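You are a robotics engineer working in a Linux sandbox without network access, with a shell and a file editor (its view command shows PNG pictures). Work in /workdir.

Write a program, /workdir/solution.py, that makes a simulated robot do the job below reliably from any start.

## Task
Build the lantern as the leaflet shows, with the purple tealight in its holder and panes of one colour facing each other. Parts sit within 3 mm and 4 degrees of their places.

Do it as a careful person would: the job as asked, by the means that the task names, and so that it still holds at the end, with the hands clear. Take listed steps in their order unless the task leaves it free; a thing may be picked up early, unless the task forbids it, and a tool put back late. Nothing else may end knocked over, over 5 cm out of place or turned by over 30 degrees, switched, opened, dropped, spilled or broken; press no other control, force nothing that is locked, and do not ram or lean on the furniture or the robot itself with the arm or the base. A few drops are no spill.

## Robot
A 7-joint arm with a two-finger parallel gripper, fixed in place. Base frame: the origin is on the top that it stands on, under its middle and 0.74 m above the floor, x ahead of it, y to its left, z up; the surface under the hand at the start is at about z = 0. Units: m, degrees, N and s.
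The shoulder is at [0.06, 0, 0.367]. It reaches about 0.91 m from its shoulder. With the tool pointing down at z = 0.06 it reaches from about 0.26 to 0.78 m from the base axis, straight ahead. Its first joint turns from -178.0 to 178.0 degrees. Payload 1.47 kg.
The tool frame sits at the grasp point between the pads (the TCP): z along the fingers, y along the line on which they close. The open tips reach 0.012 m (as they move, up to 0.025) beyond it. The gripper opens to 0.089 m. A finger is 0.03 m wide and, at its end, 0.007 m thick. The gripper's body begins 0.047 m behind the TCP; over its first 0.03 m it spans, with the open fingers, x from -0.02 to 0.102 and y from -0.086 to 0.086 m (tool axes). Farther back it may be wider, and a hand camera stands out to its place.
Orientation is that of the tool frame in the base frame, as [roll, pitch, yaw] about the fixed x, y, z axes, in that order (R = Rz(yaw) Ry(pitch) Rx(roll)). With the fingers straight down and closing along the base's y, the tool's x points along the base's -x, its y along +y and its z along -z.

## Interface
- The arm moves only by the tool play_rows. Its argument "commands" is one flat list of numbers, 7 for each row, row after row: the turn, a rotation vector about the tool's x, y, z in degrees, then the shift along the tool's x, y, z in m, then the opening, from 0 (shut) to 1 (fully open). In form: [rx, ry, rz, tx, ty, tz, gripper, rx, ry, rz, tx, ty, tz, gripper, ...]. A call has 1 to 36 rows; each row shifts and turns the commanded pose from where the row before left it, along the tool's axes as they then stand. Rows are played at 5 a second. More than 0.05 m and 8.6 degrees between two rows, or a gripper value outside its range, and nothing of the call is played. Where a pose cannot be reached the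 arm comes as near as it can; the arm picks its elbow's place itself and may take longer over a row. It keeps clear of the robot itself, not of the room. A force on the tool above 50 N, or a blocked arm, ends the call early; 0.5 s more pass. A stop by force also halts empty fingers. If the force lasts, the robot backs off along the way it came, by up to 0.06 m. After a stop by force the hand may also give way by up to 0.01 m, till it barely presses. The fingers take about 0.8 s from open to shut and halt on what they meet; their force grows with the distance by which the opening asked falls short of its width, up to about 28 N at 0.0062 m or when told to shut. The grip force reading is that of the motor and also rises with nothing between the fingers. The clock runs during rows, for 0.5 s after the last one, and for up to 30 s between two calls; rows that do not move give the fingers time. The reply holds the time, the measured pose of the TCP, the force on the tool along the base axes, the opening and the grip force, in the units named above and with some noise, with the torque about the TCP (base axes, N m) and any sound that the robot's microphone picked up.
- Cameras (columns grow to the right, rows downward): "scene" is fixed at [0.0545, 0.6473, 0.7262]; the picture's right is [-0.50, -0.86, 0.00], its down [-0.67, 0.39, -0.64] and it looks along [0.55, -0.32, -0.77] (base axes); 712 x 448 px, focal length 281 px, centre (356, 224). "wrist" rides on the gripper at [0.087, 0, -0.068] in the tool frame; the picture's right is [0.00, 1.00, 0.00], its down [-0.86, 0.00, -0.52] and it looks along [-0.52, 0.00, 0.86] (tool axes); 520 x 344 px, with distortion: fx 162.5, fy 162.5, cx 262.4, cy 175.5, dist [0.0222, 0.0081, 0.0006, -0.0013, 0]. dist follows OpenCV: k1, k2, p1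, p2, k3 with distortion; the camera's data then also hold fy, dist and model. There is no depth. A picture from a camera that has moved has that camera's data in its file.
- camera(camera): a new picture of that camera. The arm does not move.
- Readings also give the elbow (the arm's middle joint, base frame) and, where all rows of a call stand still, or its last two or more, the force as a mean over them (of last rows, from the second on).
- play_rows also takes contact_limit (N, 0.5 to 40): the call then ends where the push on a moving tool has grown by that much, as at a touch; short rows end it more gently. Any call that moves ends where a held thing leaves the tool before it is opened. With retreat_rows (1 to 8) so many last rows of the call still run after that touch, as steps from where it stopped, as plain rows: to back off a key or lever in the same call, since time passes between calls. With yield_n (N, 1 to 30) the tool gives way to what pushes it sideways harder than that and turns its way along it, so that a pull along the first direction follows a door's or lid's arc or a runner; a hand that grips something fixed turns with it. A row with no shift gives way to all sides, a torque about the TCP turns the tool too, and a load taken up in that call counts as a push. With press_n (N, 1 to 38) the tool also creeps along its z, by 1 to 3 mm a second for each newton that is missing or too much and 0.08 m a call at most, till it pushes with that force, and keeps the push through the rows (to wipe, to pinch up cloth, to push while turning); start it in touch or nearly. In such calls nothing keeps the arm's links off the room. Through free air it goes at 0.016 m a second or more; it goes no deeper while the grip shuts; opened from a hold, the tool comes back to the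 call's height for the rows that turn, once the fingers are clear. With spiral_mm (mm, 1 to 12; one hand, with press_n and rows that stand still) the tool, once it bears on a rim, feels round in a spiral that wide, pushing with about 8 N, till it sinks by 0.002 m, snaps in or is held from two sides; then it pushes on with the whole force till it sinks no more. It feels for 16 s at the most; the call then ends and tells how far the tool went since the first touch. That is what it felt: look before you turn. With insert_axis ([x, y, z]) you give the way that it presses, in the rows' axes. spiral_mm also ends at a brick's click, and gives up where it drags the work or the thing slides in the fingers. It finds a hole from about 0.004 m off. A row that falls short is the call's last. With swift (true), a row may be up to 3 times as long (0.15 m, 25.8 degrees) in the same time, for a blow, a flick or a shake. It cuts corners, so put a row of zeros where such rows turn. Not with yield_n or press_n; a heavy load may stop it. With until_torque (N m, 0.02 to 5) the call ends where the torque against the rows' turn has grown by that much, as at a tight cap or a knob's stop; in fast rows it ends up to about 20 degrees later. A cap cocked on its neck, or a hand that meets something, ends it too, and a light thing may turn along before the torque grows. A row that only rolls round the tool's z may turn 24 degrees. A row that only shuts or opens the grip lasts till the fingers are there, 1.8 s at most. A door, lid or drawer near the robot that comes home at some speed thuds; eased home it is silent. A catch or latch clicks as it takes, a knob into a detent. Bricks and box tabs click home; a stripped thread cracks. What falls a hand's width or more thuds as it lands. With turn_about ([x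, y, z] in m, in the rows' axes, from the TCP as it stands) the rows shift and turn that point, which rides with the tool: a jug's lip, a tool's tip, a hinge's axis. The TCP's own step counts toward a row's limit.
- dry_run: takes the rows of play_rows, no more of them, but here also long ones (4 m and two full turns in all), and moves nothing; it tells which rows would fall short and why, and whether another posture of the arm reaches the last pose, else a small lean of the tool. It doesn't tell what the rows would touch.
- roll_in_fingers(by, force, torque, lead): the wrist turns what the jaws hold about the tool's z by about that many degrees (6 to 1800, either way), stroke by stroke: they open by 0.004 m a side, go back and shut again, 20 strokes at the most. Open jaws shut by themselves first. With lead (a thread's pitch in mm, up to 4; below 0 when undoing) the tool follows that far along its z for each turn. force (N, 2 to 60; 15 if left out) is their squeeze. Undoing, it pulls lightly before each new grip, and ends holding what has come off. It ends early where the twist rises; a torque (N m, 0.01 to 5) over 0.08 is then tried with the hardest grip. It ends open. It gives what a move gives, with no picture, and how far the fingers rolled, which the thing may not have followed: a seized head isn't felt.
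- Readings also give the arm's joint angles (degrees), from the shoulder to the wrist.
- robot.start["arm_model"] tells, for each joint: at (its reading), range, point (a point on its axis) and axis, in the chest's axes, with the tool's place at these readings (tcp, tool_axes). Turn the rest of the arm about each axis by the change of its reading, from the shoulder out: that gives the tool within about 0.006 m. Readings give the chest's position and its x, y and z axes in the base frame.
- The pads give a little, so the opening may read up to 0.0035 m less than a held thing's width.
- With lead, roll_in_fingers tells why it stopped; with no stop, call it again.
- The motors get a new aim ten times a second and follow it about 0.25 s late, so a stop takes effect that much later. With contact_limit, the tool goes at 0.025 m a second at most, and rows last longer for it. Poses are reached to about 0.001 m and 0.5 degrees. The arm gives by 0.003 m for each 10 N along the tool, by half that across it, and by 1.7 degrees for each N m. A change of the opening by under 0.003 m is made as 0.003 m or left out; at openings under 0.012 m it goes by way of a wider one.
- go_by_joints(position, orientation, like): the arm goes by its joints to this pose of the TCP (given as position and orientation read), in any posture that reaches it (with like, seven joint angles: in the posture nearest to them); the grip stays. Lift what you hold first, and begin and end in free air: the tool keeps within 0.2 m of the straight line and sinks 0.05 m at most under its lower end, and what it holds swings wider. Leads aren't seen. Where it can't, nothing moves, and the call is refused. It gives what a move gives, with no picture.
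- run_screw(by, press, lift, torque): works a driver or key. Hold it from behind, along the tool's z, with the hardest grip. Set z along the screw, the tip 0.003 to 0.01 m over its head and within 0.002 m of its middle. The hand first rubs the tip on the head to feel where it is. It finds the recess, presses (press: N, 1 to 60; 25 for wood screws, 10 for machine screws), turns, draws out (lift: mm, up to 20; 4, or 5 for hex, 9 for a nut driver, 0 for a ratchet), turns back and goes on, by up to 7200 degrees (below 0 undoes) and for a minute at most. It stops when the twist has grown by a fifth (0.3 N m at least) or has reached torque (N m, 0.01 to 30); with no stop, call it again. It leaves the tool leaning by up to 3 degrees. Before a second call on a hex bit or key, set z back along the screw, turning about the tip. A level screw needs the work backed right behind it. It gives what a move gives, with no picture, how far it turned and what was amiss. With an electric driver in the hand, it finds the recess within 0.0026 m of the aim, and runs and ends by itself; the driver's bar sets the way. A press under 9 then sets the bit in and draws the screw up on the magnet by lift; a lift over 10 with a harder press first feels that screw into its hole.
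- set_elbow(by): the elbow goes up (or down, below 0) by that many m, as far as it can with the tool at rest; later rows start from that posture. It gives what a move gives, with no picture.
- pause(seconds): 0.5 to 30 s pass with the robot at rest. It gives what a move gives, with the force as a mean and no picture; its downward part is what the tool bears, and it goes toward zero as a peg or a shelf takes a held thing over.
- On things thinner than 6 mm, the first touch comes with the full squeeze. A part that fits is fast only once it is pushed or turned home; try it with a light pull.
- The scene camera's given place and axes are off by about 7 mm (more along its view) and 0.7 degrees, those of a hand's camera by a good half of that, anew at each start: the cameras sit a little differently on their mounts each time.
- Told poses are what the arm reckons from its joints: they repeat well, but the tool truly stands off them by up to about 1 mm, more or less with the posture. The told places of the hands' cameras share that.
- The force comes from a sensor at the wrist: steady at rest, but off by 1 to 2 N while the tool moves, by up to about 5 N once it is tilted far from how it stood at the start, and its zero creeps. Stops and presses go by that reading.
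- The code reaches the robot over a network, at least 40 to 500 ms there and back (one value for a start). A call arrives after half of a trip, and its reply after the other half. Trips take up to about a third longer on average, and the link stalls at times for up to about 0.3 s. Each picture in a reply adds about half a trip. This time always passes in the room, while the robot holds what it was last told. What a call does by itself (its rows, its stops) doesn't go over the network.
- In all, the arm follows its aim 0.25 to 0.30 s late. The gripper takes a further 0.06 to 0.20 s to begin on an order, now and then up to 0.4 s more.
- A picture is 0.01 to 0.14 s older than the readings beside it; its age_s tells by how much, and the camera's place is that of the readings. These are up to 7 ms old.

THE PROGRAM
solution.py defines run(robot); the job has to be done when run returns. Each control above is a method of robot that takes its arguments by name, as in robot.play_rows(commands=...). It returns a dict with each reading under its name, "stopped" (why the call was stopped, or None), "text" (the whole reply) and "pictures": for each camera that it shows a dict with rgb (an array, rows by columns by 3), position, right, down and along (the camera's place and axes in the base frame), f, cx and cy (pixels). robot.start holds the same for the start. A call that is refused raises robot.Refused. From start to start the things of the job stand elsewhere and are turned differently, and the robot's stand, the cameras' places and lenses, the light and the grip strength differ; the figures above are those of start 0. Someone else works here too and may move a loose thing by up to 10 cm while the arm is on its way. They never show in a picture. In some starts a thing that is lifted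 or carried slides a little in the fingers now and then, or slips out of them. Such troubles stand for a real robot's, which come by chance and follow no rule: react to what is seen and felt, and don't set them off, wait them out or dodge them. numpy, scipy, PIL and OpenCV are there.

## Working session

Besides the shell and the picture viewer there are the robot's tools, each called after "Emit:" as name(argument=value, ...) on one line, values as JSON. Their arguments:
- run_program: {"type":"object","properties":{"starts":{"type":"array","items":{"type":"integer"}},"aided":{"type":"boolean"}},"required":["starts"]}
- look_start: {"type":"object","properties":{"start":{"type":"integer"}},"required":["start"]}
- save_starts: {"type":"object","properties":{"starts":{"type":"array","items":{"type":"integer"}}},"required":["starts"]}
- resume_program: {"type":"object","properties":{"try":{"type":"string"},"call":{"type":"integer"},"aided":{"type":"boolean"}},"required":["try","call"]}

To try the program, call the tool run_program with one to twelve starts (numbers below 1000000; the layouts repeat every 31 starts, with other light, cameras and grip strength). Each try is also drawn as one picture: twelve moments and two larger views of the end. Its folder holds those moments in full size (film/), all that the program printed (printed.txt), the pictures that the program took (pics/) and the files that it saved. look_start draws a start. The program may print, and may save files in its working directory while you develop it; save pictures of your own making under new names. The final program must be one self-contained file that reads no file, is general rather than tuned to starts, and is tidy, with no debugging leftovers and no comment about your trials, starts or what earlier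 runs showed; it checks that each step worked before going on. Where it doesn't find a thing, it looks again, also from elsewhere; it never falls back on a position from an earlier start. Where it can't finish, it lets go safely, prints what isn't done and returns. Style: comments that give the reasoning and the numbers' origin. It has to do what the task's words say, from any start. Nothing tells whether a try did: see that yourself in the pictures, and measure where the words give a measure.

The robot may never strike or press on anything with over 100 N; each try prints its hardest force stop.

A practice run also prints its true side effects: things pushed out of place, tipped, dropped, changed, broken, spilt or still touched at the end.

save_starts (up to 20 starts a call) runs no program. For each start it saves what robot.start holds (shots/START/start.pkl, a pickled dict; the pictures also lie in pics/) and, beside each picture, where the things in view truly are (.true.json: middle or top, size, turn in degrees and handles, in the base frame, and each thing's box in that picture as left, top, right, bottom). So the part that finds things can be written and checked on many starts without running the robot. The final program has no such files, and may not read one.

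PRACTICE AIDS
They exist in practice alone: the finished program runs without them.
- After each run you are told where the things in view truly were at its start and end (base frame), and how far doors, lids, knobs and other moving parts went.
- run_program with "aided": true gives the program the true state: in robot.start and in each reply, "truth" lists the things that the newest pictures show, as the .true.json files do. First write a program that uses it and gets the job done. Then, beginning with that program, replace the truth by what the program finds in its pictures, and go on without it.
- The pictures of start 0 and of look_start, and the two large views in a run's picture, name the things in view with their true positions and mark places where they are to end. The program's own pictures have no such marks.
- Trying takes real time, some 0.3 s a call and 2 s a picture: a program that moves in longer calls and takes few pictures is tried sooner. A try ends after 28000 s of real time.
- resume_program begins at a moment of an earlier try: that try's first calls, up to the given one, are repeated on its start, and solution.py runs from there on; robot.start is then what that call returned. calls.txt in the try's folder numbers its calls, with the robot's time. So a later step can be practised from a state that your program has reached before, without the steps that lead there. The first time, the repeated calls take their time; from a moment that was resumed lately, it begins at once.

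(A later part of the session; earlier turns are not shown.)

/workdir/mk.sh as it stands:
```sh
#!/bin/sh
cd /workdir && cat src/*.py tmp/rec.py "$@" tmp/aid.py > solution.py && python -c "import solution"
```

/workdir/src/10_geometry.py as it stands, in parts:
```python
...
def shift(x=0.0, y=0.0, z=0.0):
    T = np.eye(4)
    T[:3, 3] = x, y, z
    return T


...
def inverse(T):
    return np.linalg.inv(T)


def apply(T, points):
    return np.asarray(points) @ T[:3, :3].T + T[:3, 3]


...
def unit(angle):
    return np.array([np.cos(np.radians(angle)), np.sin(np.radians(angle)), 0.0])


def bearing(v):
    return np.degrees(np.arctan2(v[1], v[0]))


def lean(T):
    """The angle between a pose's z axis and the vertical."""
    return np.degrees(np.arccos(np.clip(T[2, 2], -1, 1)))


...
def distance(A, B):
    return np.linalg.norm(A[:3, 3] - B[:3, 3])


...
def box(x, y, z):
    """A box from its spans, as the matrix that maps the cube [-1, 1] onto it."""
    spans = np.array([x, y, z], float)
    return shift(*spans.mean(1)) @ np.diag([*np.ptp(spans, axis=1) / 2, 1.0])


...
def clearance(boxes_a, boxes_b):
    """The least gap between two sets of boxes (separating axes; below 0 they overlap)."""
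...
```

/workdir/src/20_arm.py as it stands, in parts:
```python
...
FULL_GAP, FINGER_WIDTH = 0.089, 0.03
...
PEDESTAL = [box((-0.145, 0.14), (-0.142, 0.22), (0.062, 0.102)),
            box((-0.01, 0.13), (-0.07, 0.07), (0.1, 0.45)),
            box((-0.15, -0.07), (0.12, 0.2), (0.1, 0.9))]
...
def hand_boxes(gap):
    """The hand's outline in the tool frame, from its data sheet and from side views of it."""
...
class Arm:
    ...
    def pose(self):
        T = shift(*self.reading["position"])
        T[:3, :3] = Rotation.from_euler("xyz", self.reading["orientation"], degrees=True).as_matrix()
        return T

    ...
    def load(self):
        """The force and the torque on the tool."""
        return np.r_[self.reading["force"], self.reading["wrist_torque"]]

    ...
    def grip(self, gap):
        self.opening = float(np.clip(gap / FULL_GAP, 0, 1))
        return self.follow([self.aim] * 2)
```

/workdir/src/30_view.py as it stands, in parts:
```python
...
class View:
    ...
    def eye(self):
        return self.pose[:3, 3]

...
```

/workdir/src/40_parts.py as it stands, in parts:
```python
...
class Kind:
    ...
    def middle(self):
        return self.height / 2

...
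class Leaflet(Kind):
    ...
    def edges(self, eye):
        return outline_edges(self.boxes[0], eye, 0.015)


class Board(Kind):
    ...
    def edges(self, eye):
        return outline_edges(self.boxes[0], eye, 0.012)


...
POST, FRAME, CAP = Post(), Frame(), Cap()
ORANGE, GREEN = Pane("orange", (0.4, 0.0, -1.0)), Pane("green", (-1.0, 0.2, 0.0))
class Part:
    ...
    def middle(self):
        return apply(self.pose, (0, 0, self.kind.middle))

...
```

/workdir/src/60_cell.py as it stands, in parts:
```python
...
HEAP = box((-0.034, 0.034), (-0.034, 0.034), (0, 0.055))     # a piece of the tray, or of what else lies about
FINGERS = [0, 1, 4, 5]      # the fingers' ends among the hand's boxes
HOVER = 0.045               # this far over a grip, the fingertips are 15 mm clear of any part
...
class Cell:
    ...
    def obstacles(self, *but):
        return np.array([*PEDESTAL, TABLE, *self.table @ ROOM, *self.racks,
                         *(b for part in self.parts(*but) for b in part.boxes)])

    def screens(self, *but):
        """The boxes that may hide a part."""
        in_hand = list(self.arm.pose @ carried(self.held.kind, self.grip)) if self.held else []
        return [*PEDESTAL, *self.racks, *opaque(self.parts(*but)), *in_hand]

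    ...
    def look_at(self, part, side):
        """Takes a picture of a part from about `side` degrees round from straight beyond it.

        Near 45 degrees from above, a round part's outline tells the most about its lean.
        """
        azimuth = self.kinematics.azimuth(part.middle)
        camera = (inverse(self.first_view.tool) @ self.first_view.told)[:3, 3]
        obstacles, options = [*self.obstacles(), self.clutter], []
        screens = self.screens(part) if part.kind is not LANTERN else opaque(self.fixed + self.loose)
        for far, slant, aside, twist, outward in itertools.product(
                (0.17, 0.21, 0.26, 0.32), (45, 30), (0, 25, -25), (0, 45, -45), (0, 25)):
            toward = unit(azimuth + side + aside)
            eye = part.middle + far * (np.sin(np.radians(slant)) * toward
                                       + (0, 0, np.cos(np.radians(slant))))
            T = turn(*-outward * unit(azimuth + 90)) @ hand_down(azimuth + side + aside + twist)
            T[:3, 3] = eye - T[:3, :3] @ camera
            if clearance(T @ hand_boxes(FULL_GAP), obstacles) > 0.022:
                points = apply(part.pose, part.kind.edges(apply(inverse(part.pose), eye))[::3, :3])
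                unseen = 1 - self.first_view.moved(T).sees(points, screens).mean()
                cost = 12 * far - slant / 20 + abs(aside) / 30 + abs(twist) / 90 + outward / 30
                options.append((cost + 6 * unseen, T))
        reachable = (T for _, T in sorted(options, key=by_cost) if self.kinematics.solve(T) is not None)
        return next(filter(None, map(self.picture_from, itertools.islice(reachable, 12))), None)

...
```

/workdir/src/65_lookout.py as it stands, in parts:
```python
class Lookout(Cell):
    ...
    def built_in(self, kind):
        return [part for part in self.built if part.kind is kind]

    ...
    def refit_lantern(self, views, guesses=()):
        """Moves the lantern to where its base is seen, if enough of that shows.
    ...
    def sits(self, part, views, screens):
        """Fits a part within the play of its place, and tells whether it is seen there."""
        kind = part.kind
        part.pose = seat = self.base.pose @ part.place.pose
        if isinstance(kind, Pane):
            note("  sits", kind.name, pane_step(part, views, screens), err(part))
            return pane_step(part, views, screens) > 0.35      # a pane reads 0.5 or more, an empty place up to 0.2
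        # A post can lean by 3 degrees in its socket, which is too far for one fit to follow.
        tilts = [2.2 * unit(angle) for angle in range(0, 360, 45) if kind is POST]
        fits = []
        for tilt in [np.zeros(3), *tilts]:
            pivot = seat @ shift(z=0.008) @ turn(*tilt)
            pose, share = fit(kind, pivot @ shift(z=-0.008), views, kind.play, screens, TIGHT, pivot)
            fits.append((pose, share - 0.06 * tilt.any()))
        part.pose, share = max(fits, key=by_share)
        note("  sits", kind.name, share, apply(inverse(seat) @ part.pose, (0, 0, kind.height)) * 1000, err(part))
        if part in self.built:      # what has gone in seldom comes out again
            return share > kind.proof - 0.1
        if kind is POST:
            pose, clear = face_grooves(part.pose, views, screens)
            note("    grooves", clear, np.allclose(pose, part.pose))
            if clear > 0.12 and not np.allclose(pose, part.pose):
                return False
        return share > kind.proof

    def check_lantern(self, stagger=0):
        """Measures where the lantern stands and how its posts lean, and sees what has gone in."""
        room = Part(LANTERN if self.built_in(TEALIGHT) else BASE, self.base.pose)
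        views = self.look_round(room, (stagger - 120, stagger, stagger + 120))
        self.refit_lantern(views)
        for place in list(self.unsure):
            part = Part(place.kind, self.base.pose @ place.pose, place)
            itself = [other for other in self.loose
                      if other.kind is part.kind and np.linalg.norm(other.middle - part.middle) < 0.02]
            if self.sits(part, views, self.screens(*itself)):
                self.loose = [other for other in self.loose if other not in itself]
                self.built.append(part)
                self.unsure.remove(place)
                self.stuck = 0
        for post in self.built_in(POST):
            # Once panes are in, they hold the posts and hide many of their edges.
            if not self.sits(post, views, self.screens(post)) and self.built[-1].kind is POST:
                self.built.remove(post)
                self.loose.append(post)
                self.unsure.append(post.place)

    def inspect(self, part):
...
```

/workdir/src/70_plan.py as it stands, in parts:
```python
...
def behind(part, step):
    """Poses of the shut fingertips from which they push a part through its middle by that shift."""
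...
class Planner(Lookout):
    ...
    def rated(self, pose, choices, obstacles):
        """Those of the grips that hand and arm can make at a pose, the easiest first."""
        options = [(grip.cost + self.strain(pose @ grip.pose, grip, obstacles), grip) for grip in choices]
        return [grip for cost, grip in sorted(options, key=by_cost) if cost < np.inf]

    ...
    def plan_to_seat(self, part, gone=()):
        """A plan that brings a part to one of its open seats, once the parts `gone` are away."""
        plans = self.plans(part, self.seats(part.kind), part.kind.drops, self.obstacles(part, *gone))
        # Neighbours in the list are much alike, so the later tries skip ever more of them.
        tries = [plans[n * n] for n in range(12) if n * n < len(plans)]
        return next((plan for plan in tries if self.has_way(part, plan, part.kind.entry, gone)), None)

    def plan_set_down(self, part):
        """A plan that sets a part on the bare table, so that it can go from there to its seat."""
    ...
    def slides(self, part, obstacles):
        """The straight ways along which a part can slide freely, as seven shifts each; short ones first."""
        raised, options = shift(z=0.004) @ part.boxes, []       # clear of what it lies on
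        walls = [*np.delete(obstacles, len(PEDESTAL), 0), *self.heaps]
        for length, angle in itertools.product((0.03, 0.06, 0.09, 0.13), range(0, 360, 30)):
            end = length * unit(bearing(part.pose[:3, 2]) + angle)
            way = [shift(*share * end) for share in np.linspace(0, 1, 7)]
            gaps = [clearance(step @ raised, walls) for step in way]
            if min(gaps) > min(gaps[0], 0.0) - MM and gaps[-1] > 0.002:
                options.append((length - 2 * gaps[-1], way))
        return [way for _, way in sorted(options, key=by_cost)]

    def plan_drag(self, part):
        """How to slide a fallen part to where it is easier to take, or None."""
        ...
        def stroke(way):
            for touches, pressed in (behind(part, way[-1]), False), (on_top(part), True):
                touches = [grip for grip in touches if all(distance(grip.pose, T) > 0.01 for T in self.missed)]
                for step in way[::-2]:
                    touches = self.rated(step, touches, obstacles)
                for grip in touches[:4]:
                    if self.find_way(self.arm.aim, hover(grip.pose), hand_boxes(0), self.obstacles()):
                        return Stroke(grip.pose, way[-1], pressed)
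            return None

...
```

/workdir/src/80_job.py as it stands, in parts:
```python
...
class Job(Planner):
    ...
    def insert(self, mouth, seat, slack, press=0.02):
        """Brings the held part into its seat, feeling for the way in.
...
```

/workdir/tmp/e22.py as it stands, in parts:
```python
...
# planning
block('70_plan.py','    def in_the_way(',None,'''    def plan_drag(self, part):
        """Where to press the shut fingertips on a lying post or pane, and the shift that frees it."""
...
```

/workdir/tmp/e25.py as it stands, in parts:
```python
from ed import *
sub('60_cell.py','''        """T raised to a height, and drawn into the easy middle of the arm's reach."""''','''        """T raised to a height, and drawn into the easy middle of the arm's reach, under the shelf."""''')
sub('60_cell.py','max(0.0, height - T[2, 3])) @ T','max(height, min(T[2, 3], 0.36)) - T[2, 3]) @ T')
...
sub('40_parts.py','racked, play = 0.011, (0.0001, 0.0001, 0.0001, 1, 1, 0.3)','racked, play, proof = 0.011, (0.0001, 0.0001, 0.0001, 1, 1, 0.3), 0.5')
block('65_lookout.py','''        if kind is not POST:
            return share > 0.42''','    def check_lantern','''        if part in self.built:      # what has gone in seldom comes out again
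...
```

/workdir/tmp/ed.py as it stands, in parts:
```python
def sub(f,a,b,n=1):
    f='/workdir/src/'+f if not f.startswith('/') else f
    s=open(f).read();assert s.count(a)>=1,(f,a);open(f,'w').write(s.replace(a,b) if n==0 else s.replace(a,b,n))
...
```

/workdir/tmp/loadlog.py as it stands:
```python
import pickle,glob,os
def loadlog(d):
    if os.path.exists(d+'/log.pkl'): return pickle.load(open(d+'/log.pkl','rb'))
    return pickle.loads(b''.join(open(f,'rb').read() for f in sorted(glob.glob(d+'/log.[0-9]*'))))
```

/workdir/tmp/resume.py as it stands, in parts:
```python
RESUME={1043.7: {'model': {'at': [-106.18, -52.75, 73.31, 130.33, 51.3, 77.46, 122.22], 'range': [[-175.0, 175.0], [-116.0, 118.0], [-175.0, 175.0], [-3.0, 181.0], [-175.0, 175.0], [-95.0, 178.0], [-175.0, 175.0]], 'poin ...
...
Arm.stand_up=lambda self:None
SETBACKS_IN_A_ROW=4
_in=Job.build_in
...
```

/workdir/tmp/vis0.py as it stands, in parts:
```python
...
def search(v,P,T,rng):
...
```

```bash
cd /workdir && python - <<'E'
import re,glob,numpy as np,collections
S=collections.defaultdict(list);P=[]
for d in sorted(glob.glob('runs/03[0-5]_*')):
    try: L=open(d+'/notes.txt').read().split('\n')
    except: continue
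    stage=0
    for l in L:
        m=re.search(r'sits (\w+ pane|top frame|cap|post) ([\d.-]+)',l)
        if not m: continue
        if m[1]=='post': S[stage].append((float(m[2]),d[5:]))
        elif 'pane' in m[1]:
            if float(m[2])>0.35: stage=min(stage+1,4)
        elif m[1]=='top frame': stage=5
        else: stage=6
for k in sorted(S): print(k,len(S[k]),sorted(S[k])[:7],np.median([a for a,b in S[k]]))
E
grep -n "proof" src/40_parts.py | cut -c1-160; grep -n "def hand_boxes" -A22 src/20_arm.py; grep -n "def pane_step" -A28 src/*.py | cut -d- -f3- | cut -c1-130
```

```text
0 299 [(0.15, '034_start104'), (0.37, '035_start103'), (0.38, '035_start103'), (0.4, '034_start105'), (0.41, '035_start103'), (0.42, '035_start103'), (0.43, '035_start103')] 0.84
1 68 [(0.39, '034_start105'), (0.44, '034_start97'), (0.56, '035_start96'), (0.58, '034_start98'), (0.59, '034_start106'), (0.59, '034_start93'), (0.61, '035_start102')] 0.815
2 64 [(0.36, '034_start105'), (0.38, '034_start105'), (0.53, '034_start98'), (0.56, '035_start96'), (0.58, '034_start106'), (0.59, '035_start102'), (0.6, '034_start105')] 0.765
3 120 [(0.37, '034_start105'), (0.48, '031_start34'), (0.49, '033_start34'), (0.5, '034_start105'), (0.51, '034_start93'), (0.52, '035_start99'), (0.53, '030_start31')] 0.71
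4 60 [(0.4, '034_start105'), (0.47, '034_start105'), (0.5, '034_start98'), (0.51, '035_start96'), (0.52, '032_start31'), (0.53, '034_start93'), (0.53, '035_start101')] 0.675
5 100 [(0.36, '034_start105'), (0.36, '034_start98'), (0.38, '035_start94'), (0.41, '034_start104'), (0.41, '034_start105'), (0.41, '034_start105'), (0.42, '034_start105')] 0.61
6 64 [(0.32, '034_start98'), (0.37, '034_start105'), (0.37, '034_start105'), (0.38, '035_start108'), (0.42, '034_start104'), (0.44, '034_start106'), (0.44, '034_start97')] 0.615
63:    proof     the share of its edges that has to be found there: between that by chance and in truth
75:    racked, play, proof = None, (0.0005, 0.0005, 0.0002, 0.3, 0.3, 0.3), 0.55
202:    racked, play, proof = 0.011, (0.0001, 0.0001, 0.0001, 1, 1, 0.3), 0.5
264:    alike, levels, proof = ALL_ROUND, (0, 0.01, 0.022, 0.137), 0.5
19:def hand_boxes(gap):
20-    """The hand's outline in the tool frame, from its data sheet and from side views of it."""
21-    tip, inner = fingertip(gap), gap / 2
22-    knuckle = 0.088 - 0.4 * (FULL_GAP - gap)
23-    finger = [box((-0.0155, 0.0155), (inner, inner + 0.007), (tip - 0.015, tip)),
24-              box((-0.017, 0.017), (inner, inner + 0.015), (tip - 0.067, tip - 0.015)),
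25-              shift(0, inner + 0.015, tip - 0.044) @ turn(x=-35)           # the link flares out
26-              @ box((-0.018, 0.018), (0, 0.038), (-0.018, 0)),
27-              box((-0.018, 0.018), (inner, knuckle), (-0.095, tip - 0.065))]
28-    return np.array(finger + [turn(z=180) @ b for b in finger] + [
29-        box((-0.024, 0.024), (-0.053, 0.053), (-0.08, -0.047)),      # body, front
30-        box((-0.034, 0.034), (-0.053, 0.053), (-0.13, -0.08)),       # body, back
31-        box((-0.04, 0.04), (-0.055, 0.055), (-0.3, -0.13)),          # flange and wrist
32-        box((-0.056, -0.03), (-0.017, 0.017), (-0.135, -0.078)),     # block behind the body
33-        box((0.03, 0.108), (-0.025, 0.025), (-0.135, -0.052))])      # camera and its strut
34-
35-
36-class Kinematics:
37-    """Joint angles for a tool pose, so that a move is known to be possible before it starts."""
38-
39-    def __init__(self, start):
40-        model = start["arm_model"]
41-        self.at = np.array(model["at"])
src/50_find.py:85:def pane_step(pane, views, screens):
    """How much of a pane's tint lies just under its top edge and not just over it: 0 to about 1.

    In the lantern the posts hide a pane's sides. Brown wood or another pane behind it takes the
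    step away, so the clearest view counts.
    """
    tint, jumps = np.array(MATERIALS[pane.kind.material][0][:2]), [0.0]
    for view in views:
        eye = apply(inverse(pane.pose), view.eye) - (0, 0, pane.kind.height)
        square_on = abs(eye[1]) / np.linalg.norm(eye[1:])
        if square_on > 0.25:
            off = 0.003 + 0.002 / square_on     # clear of the edge's thickness and of the blur
            under, above = (apply(pane.pose, lattice(np.linspace(-0.032, 0.032, 17), 0.0, z))
                            for z in (pane.kind.height - off, pane.kind.height + off))
            seen = view.sees(under, screens) & view.sees(above, screens)
            if seen.sum() > 5:
                step = tints_at(view, under[seen]) - tints_at(view, above[seen])
                jumps.append(np.median(step[:, :2] @ tint))
    return max(jumps) / (tint @ tint)


class Volume:
    """The space over the table: for each cell, the share of views that show a material there."""

    def __init__(self, views, table, screens):
        self.views, self.screens = views, screens
        self.corner = table @ shift(-TABLE_SIZE[0] / 2, -TABLE_SIZE[1] / 2)
        self.shown = [view.unhidden(screens) for view in views]
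        top = apply(table, lattice(np.arange(-0.39, 0.4, 0.02), np.arange(-0.59, 0.6, 0.02), 0.0))
```

```bash
cd /workdir && cat tmp/ed.py && python - <<'E'
import sys;sys.path.insert(0,'tmp')
def sub(f,a,b):
    p='/workdir/src/'+f;s=open(p).read();assert s.count(a)==1,(f,a,s.count(a));open(p,'w').write(s.replace(a,b))
sub('60_cell.py','''FINGERS = [0, 1, 4, 5] ''','''JAWS = box((-0.017, 0.017), (-0.045, 0.045), (-0.047, 0.025))    # what the fingers sweep as they shut
FINGERS = [0, 1, 4, 5] ''')
sub('60_cell.py','''            if clearance(T @ hand_boxes(FULL_GAP), obstacles) > 0.022:
''','''            # The fingers are set for the next grip right there, so nothing may stand between them.
            if (clearance(T @ hand_boxes(FULL_GAP), obstacles) > 0.022
                    and clearance(T @ JAWS, obstacles) > 0.008):
''')
sub('65_lookout.py','''        if part in self.built:      # what has gone in seldom comes out again
            return share > kind.proof - 0.1
''','''        if part in self.built:      # it seldom comes out again, and later parts hide its edges
            return share > kind.proof / 2
''')
sub('65_lookout.py','''        for post in self.built_in(POST):
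            # Once panes are in, they hold the posts and hide many of their edges.
            if not self.sits(post, views, self.screens(post)) and self.built[-1].kind is POST:
                self.built.remove(post)
                self.loose.append(post)
                self.unsure.append(post.place)
''','')
sub('65_lookout.py','''        self.refit_lantern(views)
        for place in list(self.unsure):
''','''        self.refit_lantern(views)
        lost = [post for post in self.built_in(POST) if not self.sits(post, views, self.screens(post))]
        if lost:        # what the posts hold may have gone with them
            lost += [part for part in self.built if part.kind in (ORANGE, GREEN, FRAME, CAP)]
        for part in lost:
            self.built.remove(part)
            self.loose.append(part)
            self.unsure.append(part.place)
        for place in list(self.unsure):
''')
E
grep -n "sits post\|pick\|SETBACK\|drag\|found post" runs/035_start103/notes.txt | awk -F: '{print $2}' | awk '$1>440' | cut -c1-110 | head -60
```

```text
def sub(f,a,b,n=1):
    f='/workdir/src/'+f if not f.startswith('/') else f
    s=open(f).read();assert s.count(a)>=1,(f,a);open(f,'w').write(s.replace(a,b) if n==0 else s.replace(a,b,n))
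def block(f,a,b,new):
    f='/workdir/src/'+f
    s=open(f).read();i=s.index(a);j=s.index(b,i+1) if b else len(s);open(f,'w').write(s[:i]+new+s[j:])
449   sits post 0.83 [0.3 0.3 130.0] <0 0 0 L0/0 y179.8>
449   sits post 0.83 [0.1 -0.2 130.0] <0 0 0 L0/0 y-180.0>
449   sits post 0.67 [0.4 0.6 130.0] <0 0 0 L0/0 y-179.9>
465 SETBACK there is no way to bring the post to its place
481 found post 0.43959945 <1 -2 -1 L89/90>
491   sits post 0.38 [1.1 -2.8 130.0] <-1 0 0 L1/0 y179.9>
491   sits post 0.86 [0.0 -0.6 130.0] <0 0 0 L0/0 y179.8>
491   sits post 0.96 [0.5 0.3 130.0] <0 0 0 L0/0 y-180.0>
491 found post 0.28488234 <-1 -1 1 L0/0 y-0.1>
491 found post 0.43959945 <1 -2 -1 L89/90>
517 pick post tool lean 0.06 in part 0.00 at target 0.01 drop 0.00
555   sits post 0.83 [0.3 0.3 130.0] <0 0 0 L0/0 y179.8>
555   sits post 0.82 [-0.2 -0.1 130.0] <0 0 0 L0/0 y180.0>
555   sits post 0.62 [0.3 0.7 130.0] <0 0 0 L0/0 y-180.0>
555   sits post 0.83 [0.3 0.3 130.0] <0 0 0 L0/0 y179.8>
570 drag post lean 10.00 [-31.7 -38.7 0.0]
576   dragged [1.8 0.2 -16.9] [0.5 0.8 0.5] None
585 SETBACK the post is not where it was seen
601 found post 0.421418 <1 -3 -1 L89/90>
612   sits post 0.81 [-0.5 0.1 130.0] <0 0 0 L0/0 y-179.8>
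612   sits post 0.54 [0.2 -0.1 130.0] <0 0 0 L0/0 y-179.9>
612   sits post 0.89 [0.7 0.2 130.0] <0 0 0 L0/0 y-179.9>
627 SETBACK there is no way to bring the post to its place
644 found post 0.41115037 <1 -2 -1 L91/90>
655   sits post 0.88 [0.1 -0.3 130.0] <0 0 0 L0/0 y-180.0>
655   sits post 0.67 [0.5 0.2 130.0] <0 0 0 L0/0 y-179.9>
655   sits post 0.81 [0.2 -0.2 130.0] <0 0 0 L0/0 y179.8>
670 drag post lean 20.00 [-46.9 -17.4 0.0]
676   dragged [1.5 0.2 -16.6] [2.9 1.6 4.4] None
684 SETBACK the post is not where it was seen
704 found post 0.4449733 <1 -3 -2 L88/90>
714   sits post 0.86 [0.1 -0.5 130.0] <0 0 0 L0/0 y179.8>
714   sits post 0.97 [0.4 0.3 130.0] <0 0 0 L0/0 y-179.9>
714   sits post 0.41 [0.4 -1.9 130.0] <-1 0 0 L1/0 y179.9>
729 drag post lean 10.00 [-16.3 -19.0 0.0]
735   dragged [0.1 1.3 -4.7] [0.0 2.6 3.5] None
747 drag post lean 10.00 [-16.5 -18.8 0.0]
772 SETBACK there is no way to bring the post to its place
784 found post 0.40298855 <1 -2 -1 L88/90>
795   sits post 0.81 [-0.5 0.1 130.0] <0 0 0 L0/0 y-179.9>
795   sits post 0.50 [-0.5 0.3 130.0] <-1 0 0 L0/0 y-179.9>
795   sits post 0.83 [0.8 0.1 130.0] <0 0 0 L0/0 y-180.0>
817 SETBACK there is no way to bring the post to its place
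831 found post 0.45915148 <1 -2 -1 L89/90>
842   sits post 0.88 [-0.0 -0.2 130.0] <0 0 0 L0/0 y180.0>
842   sits post 0.66 [0.3 0.7 130.0] <0 0 0 L0/0 y-180.0>
842   sits post 0.85 [0.2 0.0 130.0] <0 0 0 L0/0 y179.7>
862 SETBACK there is no way to bring the post to its place
878 found post 0.4275594 <1 -2 -1 L88/90>
888   sits post 0.85 [-0.0 -0.5 130.0] <0 0 0 L0/0 y179.8>
888   sits post 0.91 [0.4 0.4 130.0] <0 0 0 L0/0 y-180.0>
888   sits post 0.37 [0.4 -0.4 130.0] <0 0 0 L0/0 y179.9>
888 found post 0.29516095 <-1 -1 1 L0/0 y-0.0>
888 found post 0.4275594 <1 -2 -1 L88/90>
918 pick post tool lean 0.22 in part 0.00 at target 0.01 drop 0.00
962   sits post 0.84 [-0.2 0.3 130.0] <0 0 0 L0/0 y179.8>
962   sits post 0.87 [0.0 -0.4 130.0] <0 0 0 L0/0 y-179.9>
962   sits post 0.67 [0.4 0.4 130.0] <0 0 0 L0/0 y-179.9>
962   sits post 0.84 [-0.2 0.3 130.0] <0 0 0 L0/0 y179.8>
970 drag post lean 40.00 [-16.3 -18.9 0.0]
```

```bash
cd /workdir/tmp && export OMP_NUM_THREADS=1 && timeout 570 python replay.py 035_start103 555 && python mkres2.py 035_start103_555 031_start34_44 && sed -i 's/SETBACKS_IN_A_ROW=4/SETBACKS_IN_A_ROW=6/' resume.py && cd .. && ./mk.sh tmp/resume.py && python -c "
import solution as S
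for t,c in S.RESUME.items(): print(t,[k for k,_,_ in c['built']])"; sed -n 553,557p runs/035_start103/calls.txt
```

```text
Setback: the arm stopped on its way (the held thing left the tool; the commanded pose is now the measured one).
Setback: the post is not where it was seen.
Setback: there is no way to bring the post to its place.
Setback: there is no way to bring the post to its place.
555   sits post 0.82 [-0.2 -0.1 130.0] <0 0 0 L0/0 y180.0>
555   sits post 0.62 [0.3 0.7 130.0] <0 0 0 L0/0 y-180.0>
555   sits post 0.83 [0.3 0.3 130.0] <0 0 0 L0/0 y179.8>
1049.3 ['base', 'holder', 'tealight', 'post', 'post', 'post']
1365.0 ['base', 'holder', 'tealight', 'post', 'post', 'post', 'post', 'orange pane', 'green pane', 'green pane']
553 1048.3 s go_by_joints
554 1049.3 s play_rows
555 1049.4 s camera
556 1052.7 s go_by_joints
557 1054.7 s go_by_joints
```

Emit:
resume_program(try="035_start103", call=554, aided=true)

```text
start 103: the program ran to its end; ended at 1670 s after 247 calls; force stops 0; side effects: none; picture: runs/038_start103/film.png
truly, at the start (base frame, m): lantern base middle [0.501, 0.051, 0.013], turned -122.0 degrees; corner post middle [0.784, 0.236, 0.076], turned 45.0 degrees; orange pane middle [0.385, -0.1, 0.062], turned -48.0 degrees; corner post middle [0.745, 0.198, 0.076], turned 135.0 degrees; green pane middle [0.305, -0.172, 0.062], turned -48.0 degrees; corner post middle [0.707, 0.16, 0.076], turned 45.0 degrees; orange pane middle [0.345, -0.136, 0.062], turned -48.0 degrees; corner post middle [0.669, 0.121, 0.076], turned 135.0 degrees; green pane middle [0.265, -0.209, 0.062], turned -48.0 degrees; candle holder middle [0.486, 0.244, 0.012], turned -141.0 degrees; purple tealight middle [0.579, 0.162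, 0.015], turned 153.0 degrees; top frame middle [0.24, -0.064, 0.022], turned -138.0 degrees; chimney cap middle [0.691, 0.317, 0.032], turned 174.0 degrees; lantern leaflet middle [0.628, -0.146, 0.133], turned -132.0 degrees; pane board middle [0.275, -0.102, 0.014], turned -138.0 degrees; red t-shirt middle [0.15, -0.302, 0.027], its own corners (two of the hem, then the upper outer ends) [[0.078, -0.338, 0.005], [0.132, -0.174, 0.006], [0.214, -0.275, 0.005], [0.145, -0.326, 0.005]], the middle of its top edge [0.217, -0.274, 0.006], 19% lying open
truly, at the end (base frame, m): lantern base middle [0.501, 0.051, 0.013], turned -122.0 degrees; corner post middle [0.486, 0.114, 0.075], turned -122.0 degrees; orange pane middle [0.385, -0.1, 0.062], turned -48.0 degrees; corner post middle [0.807, 0.104, 0.008], turned 21.0 degrees; green pane middle [0.305, -0.172, 0.062], turned -48.0 degrees; corner post middle [0.437, 0.036, 0.075], turned -32.0 degrees; orange pane middle [0.345, -0.136, 0.062], turned -48.0 degrees; corner post middle [0.515, -0.013, 0.075], turned 58.0 degrees; green pane middle [0.265, -0.209, 0.062], turned -48.0 degrees; candle holder middle [0.501, 0.051, 0.029], turned -174.0 degrees; purple tealight middle [0.501, 0.051, 0.036], turned 120.0 degrees; top frame middle [0.24, -0.064, 0.022], turned -138.0 degrees; chimney cap middle [0.691, 0.317, 0.032], turned 174.0 degrees; lantern leaflet middle [0.628, -0.146, 0.133], turned -132.0 degrees; post board middle [0.661, 0.244, 0.013], turned -135.0 degrees; tealight cup middle [0.741, 0.065, 0.757], turned 45.0 degrees
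Setback: there is no way to bring the post to its place.
Setback: there is no way to bring the post to its place.
Setback: there is no way to bring the post to its place.
Setback: there is no way to bring the post to its place.
Setback: there is no way to bring the post to its place.
Setback: there is no way to bring the post to its place.
Not done; still to go in: post, orange pane, orange pane, green pane, green pane, top frame, cap.
```

```bash
cd /workdir && head -60 runs/038_start103/notes.txt | cut -c1-120; cat tmp/state.py; cat tmp/r1.py | head -40; ls -t tmp/*.py | head
```

```text
22 found base 0.35/<-1 -1 0 L0/0 y-0.1>
22   lantern moved [0.0 -0.5 -0.1] -0.09 0.86 <-1 -1 0 L0/0 y-0.2>
22 found fixed 0.12/<-18 15 4 L1/0 y-0.5> 0.47/<1 -1 -9 L0/0 y-0.1> 0.32/<-1 -1 -9 L0/0 y-0.0>
22 found cap 0.22820984 <0 -2 -3 L4/0>
22 found top frame 0.20389245 <-1 0 -1 L1/0 y0.6>
22 found orange pane 0.16413979 <-1 0 -1 L0/2 y-0.0>
22 found orange pane 0.13292529 <-1 0 -1 L0/2 y-0.0>
22 found green pane 0.28619525 <-1 0 -1 L0/2 y-0.0>
22 found green pane 0.23686178 <-1 0 -1 L0/2 y-0.0>
22 found post 0.45925206 <1 -3 -1 L90/90>
33   lantern moved [0.2 0.5 -0.0] 0.03 0.96 <0 -1 0 L0/0 y-0.1>
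33   sits post 0.86 [-0.1 0.0 130.0] <0 0 0 L0/0 y180.0>
33   sits post 0.66 [0.2 0.7 130.0] <0 0 0 L0/0 y180.0>
33   sits post 0.88 [0.5 0.4 130.0] <0 0 0 L0/0 y179.7>
37 measured post 0.98 <0 -2 -1 L91/90> 1
37   usual 0.98 <0 -2 0 L90/90>
37   grooves 0.00 <0 -2 0 L90/90>
40   grooves 0.00 <0 -2 0 L90/90>
44   grooves 0.00 <0 -2 0 L90/90>
49   grooves 0.00 <0 -2 0 L90/90>
49   plans 0
49   plans 0
49   plans 0
49   plans 0
49   plans 0
49   plans 0
49 SETBACK there is no way to bring the post to its place
65 found base 0.37/<-1 -1 0 L0/0 y-0.0>
65   lantern moved [-0.4 -0.8 0.2] 0.06 0.91 <-1 -1 0 L0/0 y-0.1>
65 found fixed 0.15/<-18 15 3 L1/0 y-0.4> 0.50/<1 -1 -8 L0/0 y0.0> 0.28/<-2 -1 -9 L0/0 y-0.0>
65 found cap 0.2354941 <0 -1 -3 L2/0>
65 found top frame 0.21250665 <-1 0 0 L1/0 y0.3>
65 found orange pane 0.2287476 <-1 0 -1 L0/2 y-0.0>
65 found orange pane 0.141217 <-2 0 -1 L0/2 y-0.0>
65 found green pane 0.22371763 <-1 -2 -1 L0/2 y-0.0>
65 found green pane 0.17148924 <-1 0 -1 L0/2 y-0.0>
65 found post 0.42838028 <0 -2 -1 L89/90>
75   lantern moved [0.0 0.8 -0.0] -0.01 0.85 <-1 -1 0 L0/0 y-0.1>
75   sits post 0.86 [0.1 -0.4 130.0] <0 0 0 L0/0 y179.7>
75   sits post 0.95 [0.4 0.4 130.0] <0 0 0 L0/0 y-180.0>
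75   sits post 0.35 [0.6 -2.7 130.0] <-1 0 0 L1/0 y179.9>
80 measured post 0.98 <-1 -2 -2 L91/90> 1
80   usual 0.98 <-1 -2 0 L89/90>
80   grooves 0.00 <-1 -2 0 L90/90>
83   grooves 0.06 <-1 -2 0 L90/90>
87   grooves 0.06 <-1 -2 0 L90/90>
92   grooves 0.08 <-1 -2 0 L90/90>
92   plans 0
92   plans 0
92   plans 0
92   plans 0
92   plans 0
92   plans 0
92   plans 0
92 SETBACK there is no way to bring the post to its place
104 found base 0.39/<-1 -1 0 L0/0 y-0.1>
104   lantern moved [-0.1 -0.7 -0.1] 0.00 0.96 <-1 -1 0 L0/0 y-0.1>
104 found fixed 0.12/<-19 15 3 L1/0 y-0.3> 0.48/<1 0 -9 L0/0 y0.1> 0.29/<-2 -1 -9 L0/0 y0.1>
104 found cap 0.2251449 <0 0 -4 L2/0>
104 found top frame 0.19025251 <-1 0 -1 L1/0 y0.6>
from data import *
import data
def load(name,quiet=True):
    s=pickle.load(open('/workdir/tmp/state_%s.pkl'%name,'rb'))
    class R:
        start=s['start']
    Job.__init__.__globals__.update(note=(lambda *a:None) if quiet else print,err=lambda p:'')
    j=Job(R);K={k.name:k for k in (LEAFLET,BOARD,BASE,HOLDER,TEALIGHT,POST,FRAME,CAP,ORANGE,GREEN)}
    j.arm.reading,j.arm.aim,j.table,j.racks,j.spots=s['reading'],s['aim'],s['table'],s['racks'],s['spots'];j.mount_error[:]=s['mount'];j.clutter=LOW;j.heaps=s.get("heaps",[])
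    for k in ('fixed','loose','built'): setattr(j,k,[Part(K[n],T,None if i is None else j.places[i]) for n,T,i in s[k]])
    return j
from state import *
import collections
def why(j,T,grip,obs):
    hand=hand_boxes(grip.opening)
    hands=np.array([T@hand_boxes(grip.width),T@hand,hover(T,.02)@hand,hover(T)@hand])
    f=[clearance(hands[:,FINGERS],[o]) for o in obs];b=[clearance(np.delete(hands[1:],FINGERS,1),[o]) for o in obs]
    q=j.kinematics.solve(T)
    return 'f%.1f(%d) b%.1f(%d) ik%s'%(min(f)*1000,np.argmin(f),min(b)*1000,np.argmin(b),None if q is None else j.elbow_room(q,obs))
if __name__=='__main__':
    j=load(sys.argv[1]);part=min((p for p in j.loose if 20<lean(p.pose)<160),key=lambda p:p.middle[2])
    obs=j.obstacles(part);print(part.pose,len(obs),len(j.racks),[(p.kind.name,len(p.boxes)) for p in j.parts(part)])
    for pose,g in itertools.product(part.poses,part.kind.grips):
        T=pose@g.pose
        if T[2,2]<-.4: print(T[:3,3],'lean %.0f'%(180-lean(T)),'head %.0f'%bearing(T[:3,0]),g.width,why(j,T,g,obs),'%.1f'%j.strain(T,g,obs))
tmp/resume.py
tmp/replay.py
tmp/mkres2.py
tmp/t14.py
tmp/t22.py
tmp/t21.py
tmp/t20.py
tmp/t19.py
tmp/t18.py
tmp/t17.py
```

```bash
cd /workdir/tmp && export OMP_NUM_THREADS=1 && timeout 300 python replay.py 038_start103 48 && cat > t23.py <<'E'
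from r1 import *
import time
for name in sys.argv[1:]:
    j=load(name);part=min((p for p in j.loose if 20<lean(p.pose)<160),key=lambda p:p.middle[2])
    obs=j.obstacles(part);print(name,part.middle,bearing(part.pose[:3,2]),'in table',apply(inverse(j.table),part.middle),len(j.heaps),[h[:2,3].round(2) for h in j.heaps if np.linalg.norm(h[:3,3]-part.middle)<.2])
    W=j.slides(part,obs);print(len(W))
    for way in W[:40]:
        t=behind(part,way[-1]);c=collections.Counter()
        ok=j.rated(np.eye(4),t,obs)
        print(way[-1][:2,3].round(3),len(t),len(ok),len(j.rated(way[3],ok,obs)),len(j.rated(way[-1],ok,obs)),end=' | ')
    print()
E
ls state_035* ; python t23.py 038_start103_48 035_start103_551
```

```text
37   grooves 0.00 <0 -2 0 L90/90>
40   grooves 0.00 <0 -2 0 L90/90>
44   grooves 0.00 <0 -2 0 L90/90>
state_035_start103_551.pkl
state_035_start103_555.pkl
state_035_start103_570.pkl
state_035_start103_812.pkl
038_start103_48 [0.81 0.1  0.01] 110.67523368030315 in table [0.19 0.23 0.01] 104 [array([0.82, 0.  ]), array([ 0.89, -0.06]), array([0.89, 0.  ]), array([ 0.92, -0.03]), array([0.89, 0.07]), array([0.96, 0.  ]), array([0.96, 0.07]), array([0.99, 0.04]), array([0.89, 0.21]), array([0.93, 0.17]), array([0.99, 0.17])]
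0

035_start103_551 [0.81 0.1  0.01] 110.68113571925689 in table [0.19 0.23 0.01] 92 [array([ 0.89, -0.06]), array([ 0.92, -0.03]), array([0.92, 0.04]), array([0.96, 0.  ]), array([0.99, 0.04])]
17
[ 0.01 -0.03] 80 0 0 0 | [ 0.02 -0.02] 80 5 5 5 | [-0.01 -0.03] 80 3 3 3 | [ 0.03 -0.01] 80 5 5 3 | [0.03 0.01] 80 0 0 0 | [-0.02 -0.02] 80 1 1 1 | [-0.01 -0.06] 80 3 3 2 | [0.02 0.02] 80 7 5 5 | [ 0.02 -0.06] 80 0 0 0 | [-0.04 -0.05] 80 1 1 1 | [ 0.05 -0.04] 80 5 5 4 | [-0.06 -0.07] 80 1 1 0 | [0.04 0.05] 80 7 5 3 | [-0.01 -0.09] 80 3 3 0 | [0.08 0.1 ] 80 7 2 0 | [0.06 0.07] 80 7 3 0 | [-0.02 -0.13] 80 3 2 0 | 
```

```bash
cd /workdir/tmp && export OMP_NUM_THREADS=1 && cat > t24.py <<'E'
from r1 import *
for name in sys.argv[1:]:
    j=load(name);part=min((p for p in j.loose if 20<lean(p.pose)<160),key=lambda p:p.middle[2])
    obs=j.obstacles(part);raised=shift(z=.004)@part.boxes
    walls=[*np.delete(obs,len(PEDESTAL),0),*j.heaps];print(len(obs),part.boxes)
    for angle in range(0,360,30):
        end=.06*unit(bearing(part.pose[:3,2])+angle)
        G=[[clearance(shift(*s*end)@raised,[w]) for w in walls] for s in np.linspace(0,1,4)]
        print(end[:2].round(3),[(round(min(g)*1000),int(np.argmin(g)),walls[np.argmin(g)][:2,3].round(2).tolist()) for g in G])
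E
python t24.py 038_start103_48; grep -n "def bareness" -A22 ../src/50_find.py; grep -n "def clearance" -A34 ../src/10_geometry.py
```

```text
54 [array([[-0.  , -0.01, -0.02,  0.81],
       [ 0.  , -0.  ,  0.06,  0.1 ],
       [-0.01, -0.  ,  0.  ,  0.01],
       [ 0.  ,  0.  ,  0.  ,  1.  ]])]
[-0.02  0.06] [(1, 112, [0.82, 0.0]), (-5, 19, [0.66, 0.24]), (-5, 19, [0.66, 0.24]), (-19, 17, [0.76, 0.22])]
[-0.05  0.04] [(1, 112, [0.82, 0.0]), (-5, 19, [0.66, 0.24]), (-7, 13, [0.75, 0.2]), (-19, 13, [0.75, 0.2])]
[-0.06  0.01] [(1, 112, [0.82, 0.0]), (-5, 19, [0.66, 0.24]), (-5, 19, [0.66, 0.24]), (-17, 16, [0.73, 0.18])]
[-0.06 -0.02] [(1, 112, [0.82, 0.0]), (-6, 112, [0.82, 0.0]), (-12, 112, [0.82, 0.0]), (-5, 19, [0.66, 0.24])]
[-0.04 -0.05] [(1, 112, [0.82, 0.0]), (-15, 112, [0.82, 0.0]), (-20, 112, [0.82, 0.0]), (-13, 112, [0.82, 0.0])]
[-0.01 -0.06] [(1, 112, [0.82, 0.0]), (-19, 112, [0.82, 0.0]), (-20, 112, [0.82, 0.0]), (-20, 112, [0.82, 0.0])]
[ 0.02 -0.06] [(1, 112, [0.82, 0.0]), (-18, 112, [0.82, 0.0]), (-20, 112, [0.82, 0.0]), (-20, 112, [0.82, 0.0])]
[ 0.05 -0.04] [(1, 112, [0.82, 0.0]), (-12, 112, [0.82, 0.0]), (-14, 114, [0.89, 0.0]), (-20, 114, [0.89, 0.0])]
[ 0.06 -0.01] [(1, 112, [0.82, 0.0]), (-3, 112, [0.82, 0.0]), (-20, 116, [0.89, 0.07]), (-20, 116, [0.89, 0.07])]
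[0.06 0.02] [(1, 112, [0.82, 0.0]), (-1, 116, [0.89, 0.07]), (-20, 116, [0.89, 0.07]), (-20, 116, [0.89, 0.07])]
[0.04 0.05] [(1, 112, [0.82, 0.0]), (5, 116, [0.89, 0.07]), (-8, 116, [0.89, 0.07]), (-20, 116, [0.89, 0.07])]
[0.01 0.06] [(1, 112, [0.82, 0.0]), (-2, 19, [0.66, 0.24]), (-5, 19, [0.66, 0.24]), (-5, 19, [0.66, 0.24])]
202:    def bareness(self):
203-        """A 48 mm grid on the table, and how far each point is inside its bare parts (below 0 outside)."""
204-        bare = np.pad(self.shares("table")[0] > 0.4, 1)
205-        depth = (ndimage.distance_transform_edt(bare) - ndimage.distance_transform_edt(~bare))[1::12, 1::12]
206-        rows, columns = np.indices(depth.shape).reshape(2, -1)
207-        return apply(self.corner, np.c_[columns, rows, 0 * rows] * 12 * CELL), depth.ravel() * CELL
208-
209-
115:def clearance(boxes_a, boxes_b):
116-    """The least gap between two sets of boxes (separating axes; below 0 they overlap)."""
117-    A, B = np.asarray(boxes_a).reshape(-1, 4, 4), np.asarray(boxes_b).reshape(-1, 4, 4)
118-    apart = B[None, :, :3, 3] - A[:, None, :3, 3]
119-    reach = np.abs(A[:, None, :3, :3]).sum(3) + np.abs(B[None, :, :3, :3]).sum(3)
120-    i, j = np.nonzero((np.abs(apart) - reach).max(2) < 0.03)
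121-    if len(i) == 0:
122-        return 0.03
123-    a, b = A[i, :3, :3].transpose(0, 2, 1), B[j, :3, :3].transpose(0, 2, 1)
124-    axes = np.concatenate([a, b, np.cross(a[:, :, None], b[:, None]).reshape(-1, 9, 3)], 1)
125-    lengths = np.linalg.norm(axes, axis=2)
126-    axes = axes / lengths[..., None].clip(1e-12)
127-    width = np.abs(axes @ np.concatenate([a, b], 1).transpose(0, 2, 1)).sum(2)
128-    gaps = np.abs(axes @ apart[i, j][:, :, None])[..., 0] - width
129-    gaps[lengths < 1e-12] = -1      # parallel edges give no axis
130-    return min(0.03, gaps.max(1).min())
131-
132-
133-def corners(boxes):
134-    return np.vstack([apply(b, lattice((-1, 1), (-1, 1), (-1, 1))) for b in boxes])
135-
136-
137-def outside(points, boxes):
138-    """How far each point is outside the nearest of the boxes (below 0 inside)."""
139-    return np.min([((np.abs(apply(inverse(b), points)) - 1) * np.linalg.norm(b[:3, :3], axis=0)).max(1)
140-                   for b in boxes], 0)
141-
142-
143-def hidden(eye, points, boxes):
144-    """Which of the points lie behind one of the boxes, seen from `eye`."""
145-    if len(boxes) == 0:
146-        return np.zeros(len(points), bool)
147-    M = np.linalg.inv(np.asarray(boxes))
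148-    start = (M[:, :3, :3] @ eye + M[:, :3, 3])[:, None]
149-    ray = (points - eye) @ M[:, :3, :3].transpose(0, 2, 1) + 1e-12
```

```bash
cd /workdir/tmp && export OMP_NUM_THREADS=1 && python - <<'E'
from ed import *
sub('70_plan.py','''        walls = [*np.delete(obstacles, len(PEDESTAL), 0), *self.heaps]
''','''        walls = np.delete(obstacles, len(PEDESTAL), 0)          # all but the table
''')
sub('70_plan.py','''                options.append((length - 2 * gaps[-1], way))
''','''                # What seems a heap may only be a patch of the table that no picture shows.
                options.append((length - 2 * gaps[-1] - 2 * clearance(way[-1] @ raised, self.heaps), way))
''')
sub('70_plan.py','''                touches = [grip for grip in touches if all(distance(grip.pose, T) > 0.01 for T in self.missed)]
''','''                touches = [grip for grip in touches
                           if all(distance(grip.pose, T) > 0.01 for T in self.missed)]
''')
E
cd .. && ./mk.sh tmp/resume.py && cd tmp && cat data.py | head -12; cat > t25.py <<'E'
from r1 import *
import time
for name in sys.argv[1:]:
    j=load(name);part=min((p for p in j.loose if 20<lean(p.pose)<160),key=lambda p:p.middle[2])
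    for n in range(4):
        t=time.time()
        if j.plan_to_seat(part): print('seat');break
        if j.plan_set_down(part): print('set down');break
        s=j.plan_drag(part);print(name,time.time()-t,s and (s.step[:3,3],180-lean(s.pose),s.pressed,s.pose[:3,3]))
        if not s: break
        part.pose=s.step@part.pose
E
python t25.py 038_start103_48 035_start103_551 035_start103_812
```

```text
import sys;sys.path.insert(0,'/workdir/tmp')
import pickle,glob,os
from loadlog import loadlog
def load_src(*names):
    g={}
    fs=sorted(glob.glob('/workdir/src/*.py'))
    for f in fs: exec(compile(open(f).read(),f,'exec'),g)
    return g
globals().update(load_src())
from show import sheet
np.set_printoptions(precision=2,suppress=True,linewidth=170)
def tool_of(r):
038_start103_48 17.369585037231445 (array([-0.04, -0.05,  0.  ]), np.float64(50.0), False, array([0.83, 0.14, 0.03]))
set down
035_start103_551 20.71712827682495 (array([-0.04, -0.05,  0.  ]), np.float64(50.0), False, array([0.83, 0.14, 0.03]))
seat
035_start103_812 15.660948514938354 (array([-0.04, -0.05,  0.  ]), np.float64(50.0), False, array([0.83, 0.12, 0.03]))
set down
```

Emit:
resume_program(try="035_start103", call=554, aided=true)

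```text
start 103: the program ran to its end; ended at 1440 s after 192 calls; force stops 0; side effects: none; picture: runs/039_start103/film.png
truly, at the start (base frame, m): lantern base middle [0.501, 0.051, 0.013], turned -122.0 degrees; corner post middle [0.784, 0.236, 0.076], turned 45.0 degrees; orange pane middle [0.385, -0.1, 0.062], turned -48.0 degrees; corner post middle [0.745, 0.198, 0.076], turned 135.0 degrees; green pane middle [0.305, -0.172, 0.062], turned -48.0 degrees; corner post middle [0.707, 0.16, 0.076], turned 45.0 degrees; orange pane middle [0.345, -0.136, 0.062], turned -48.0 degrees; corner post middle [0.669, 0.121, 0.076], turned 135.0 degrees; green pane middle [0.265, -0.209, 0.062], turned -48.0 degrees; candle holder middle [0.486, 0.244, 0.012], turned -141.0 degrees; purple tealight middle [0.579, 0.162, 0.015], turned 153.0 degrees; top frame middle [0.24, -0.064, 0.022], turned -138.0 degrees; chimney cap middle [0.691, 0.317, 0.032], turned 174.0 degrees; lantern leaflet middle [0.628, -0.146, 0.133], turned -132.0 degrees; pane board middle [0.275, -0.102, 0.014], turned -138.0 degrees; red t-shirt middle [0.15, -0.302, 0.027], its own corners (two of the hem, then the upper outer ends) [[0.078, -0.338, 0.005], [0.132, -0.174, 0.006], [0.214, -0.275, 0.005], [0.145, -0.326, 0.005]], the middle of its top edge [0.217, -0.274, 0.006], 19% lying open
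truly, at the end (base frame, m): lantern base middle [0.501, 0.051, 0.013], turned -122.0 degrees; corner post middle [0.486, 0.114, 0.075], turned -122.0 degrees; orange pane middle [0.385, -0.1, 0.062], turned -48.0 degrees; corner post middle [0.564, 0.065, 0.075], turned -122.0 degrees; green pane middle [0.305, -0.172, 0.062], turned -48.0 degrees; corner post middle [0.437, 0.036, 0.075], turned -32.0 degrees; orange pane middle [0.345, -0.136, 0.062], turned -48.0 degrees; corner post middle [0.515, -0.013, 0.075], turned 58.0 degrees; green pane middle [0.265, -0.209, 0.062], turned -48.0 degrees; candle holder middle [0.501, 0.051, 0.029], turned -174.0 degrees; purple tealight middle [0.501, 0.051, 0.036], turned 120.0 degrees; top frame middle [0.24, -0.064, 0.022], turned -138.0 degrees; chimney cap middle [0.691, 0.318, 0.032], turned 174.0 degrees; lantern leaflet middle [0.628, -0.146, 0.133], turned -132.0 degrees; pane board middle [0.275, -0.102, 0.014], turned -138.0 degrees; post board middle [0.661, 0.244, 0.013], turned -135.0 degrees
Setback: the post is not where it was seen.
192 build
    self.build_in(self.open_places()[0].kind)
    ~~~~~~~~~~~~~^^^^^^^^^^^^^^^^^^^^^^^^^^^^
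  File "solution.py", line 2163, in build_in
    if len(self.built)>self.n0: raise KeyError('one more is in')
                                ^^^^^^^^^^^^^^^^^^^^^^^^^^^^^^^^
KeyError: 'one more is in'
```

Emit:
resume_program(try="022_start34", call=804, aided=true)

```text
start 34: the program ran to its end; ended at 2132 s after 457 calls; force stops 0; side effects: none; picture: runs/040_start34/film.png
truly, at the start (base frame, m): lantern base middle [0.433, -0.011, 0.013], turned -11.0 degrees; corner post middle [0.748, 0.201, 0.076], turned 45.0 degrees; orange pane middle [0.367, -0.152, 0.062], turned -45.0 degrees; corner post middle [0.71, 0.162, 0.076], turned 135.0 degrees; green pane middle [0.291, -0.228, 0.062], turned -45.0 degrees; corner post middle [0.672, 0.124, 0.076], turned 45.0 degrees; orange pane middle [0.329, -0.19, 0.062], turned -45.0 degrees; corner post middle [0.634, 0.086, 0.076], turned 135.0 degrees; green pane middle [0.253, -0.266, 0.062], turned -45.0 degrees; candle holder middle [0.475, 0.189, 0.013], turned -24.0 degrees; purple tealight middle [0.566, 0.216, 0.017], turned -125.0 degrees; top frame middle [0.221, -0.122, 0.022], turned -135.0 degrees; chimney cap middle [0.717, 0.26, 0.032], turned -135.0 degrees; post board middle [0.626, 0.208, 0.013], turned -135.0 degrees
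truly, at the end (base frame, m): lantern base middle [0.433, -0.011, 0.013], turned -11.0 degrees; corner post middle [0.379, -0.047, 0.075], turned -11.0 degrees; orange pane middle [0.425, -0.056, 0.079], turned 169.0 degrees; corner post middle [0.487, 0.025, 0.075], turned 169.0 degrees; green pane middle [0.388, -0.001, 0.079], turned 79.0 degrees; corner post middle [0.469, -0.065, 0.075], turned 169.0 degrees; orange pane middle [0.443, 0.033, 0.079], turned -11.0 degrees; corner post middle [0.397, 0.043, 0.075], turned -11.0 degrees; green pane middle [0.478, -0.02, 0.079], turned 79.0 degrees; candle holder middle [0.433, -0.011, 0.029], turned 69.0 degrees; purple tealight middle [0.434, -0.011, 0.036], turned -152.0 degrees; top frame middle [0.221, -0.122, 0.022], turned -135.0 degrees; chimney cap middle [0.717, 0.26, 0.032], turned -135.0 degrees; lantern leaflet middle [0.601, -0.189, 0.133], turned -133.0 degrees; pane board middle [0.258, -0.159, 0.014], turned -135.0 degrees; post board middle [0.626, 0.208, 0.013], turned -135.0 degrees
Setback: the orange pane is not where it was seen.
Setback: the orange pane is not where it was seen.
Setback: the orange pane is not where it was seen.
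Setback: the orange pane is not where it was seen.
Setback: the orange pane is not where it was seen.
457 build
    self.build_in(self.open_places()[0].kind)
    ~~~~~~~~~~~~~^^^^^^^^^^^^^^^^^^^^^^^^^^^^
  File "solution.py", line 2163, in build_in
    if len(self.built)>self.n0: raise KeyError('one more is in')
                                ^^^^^^^^^^^^^^^^^^^^^^^^^^^^^^^^
KeyError: 'one more is in'
```

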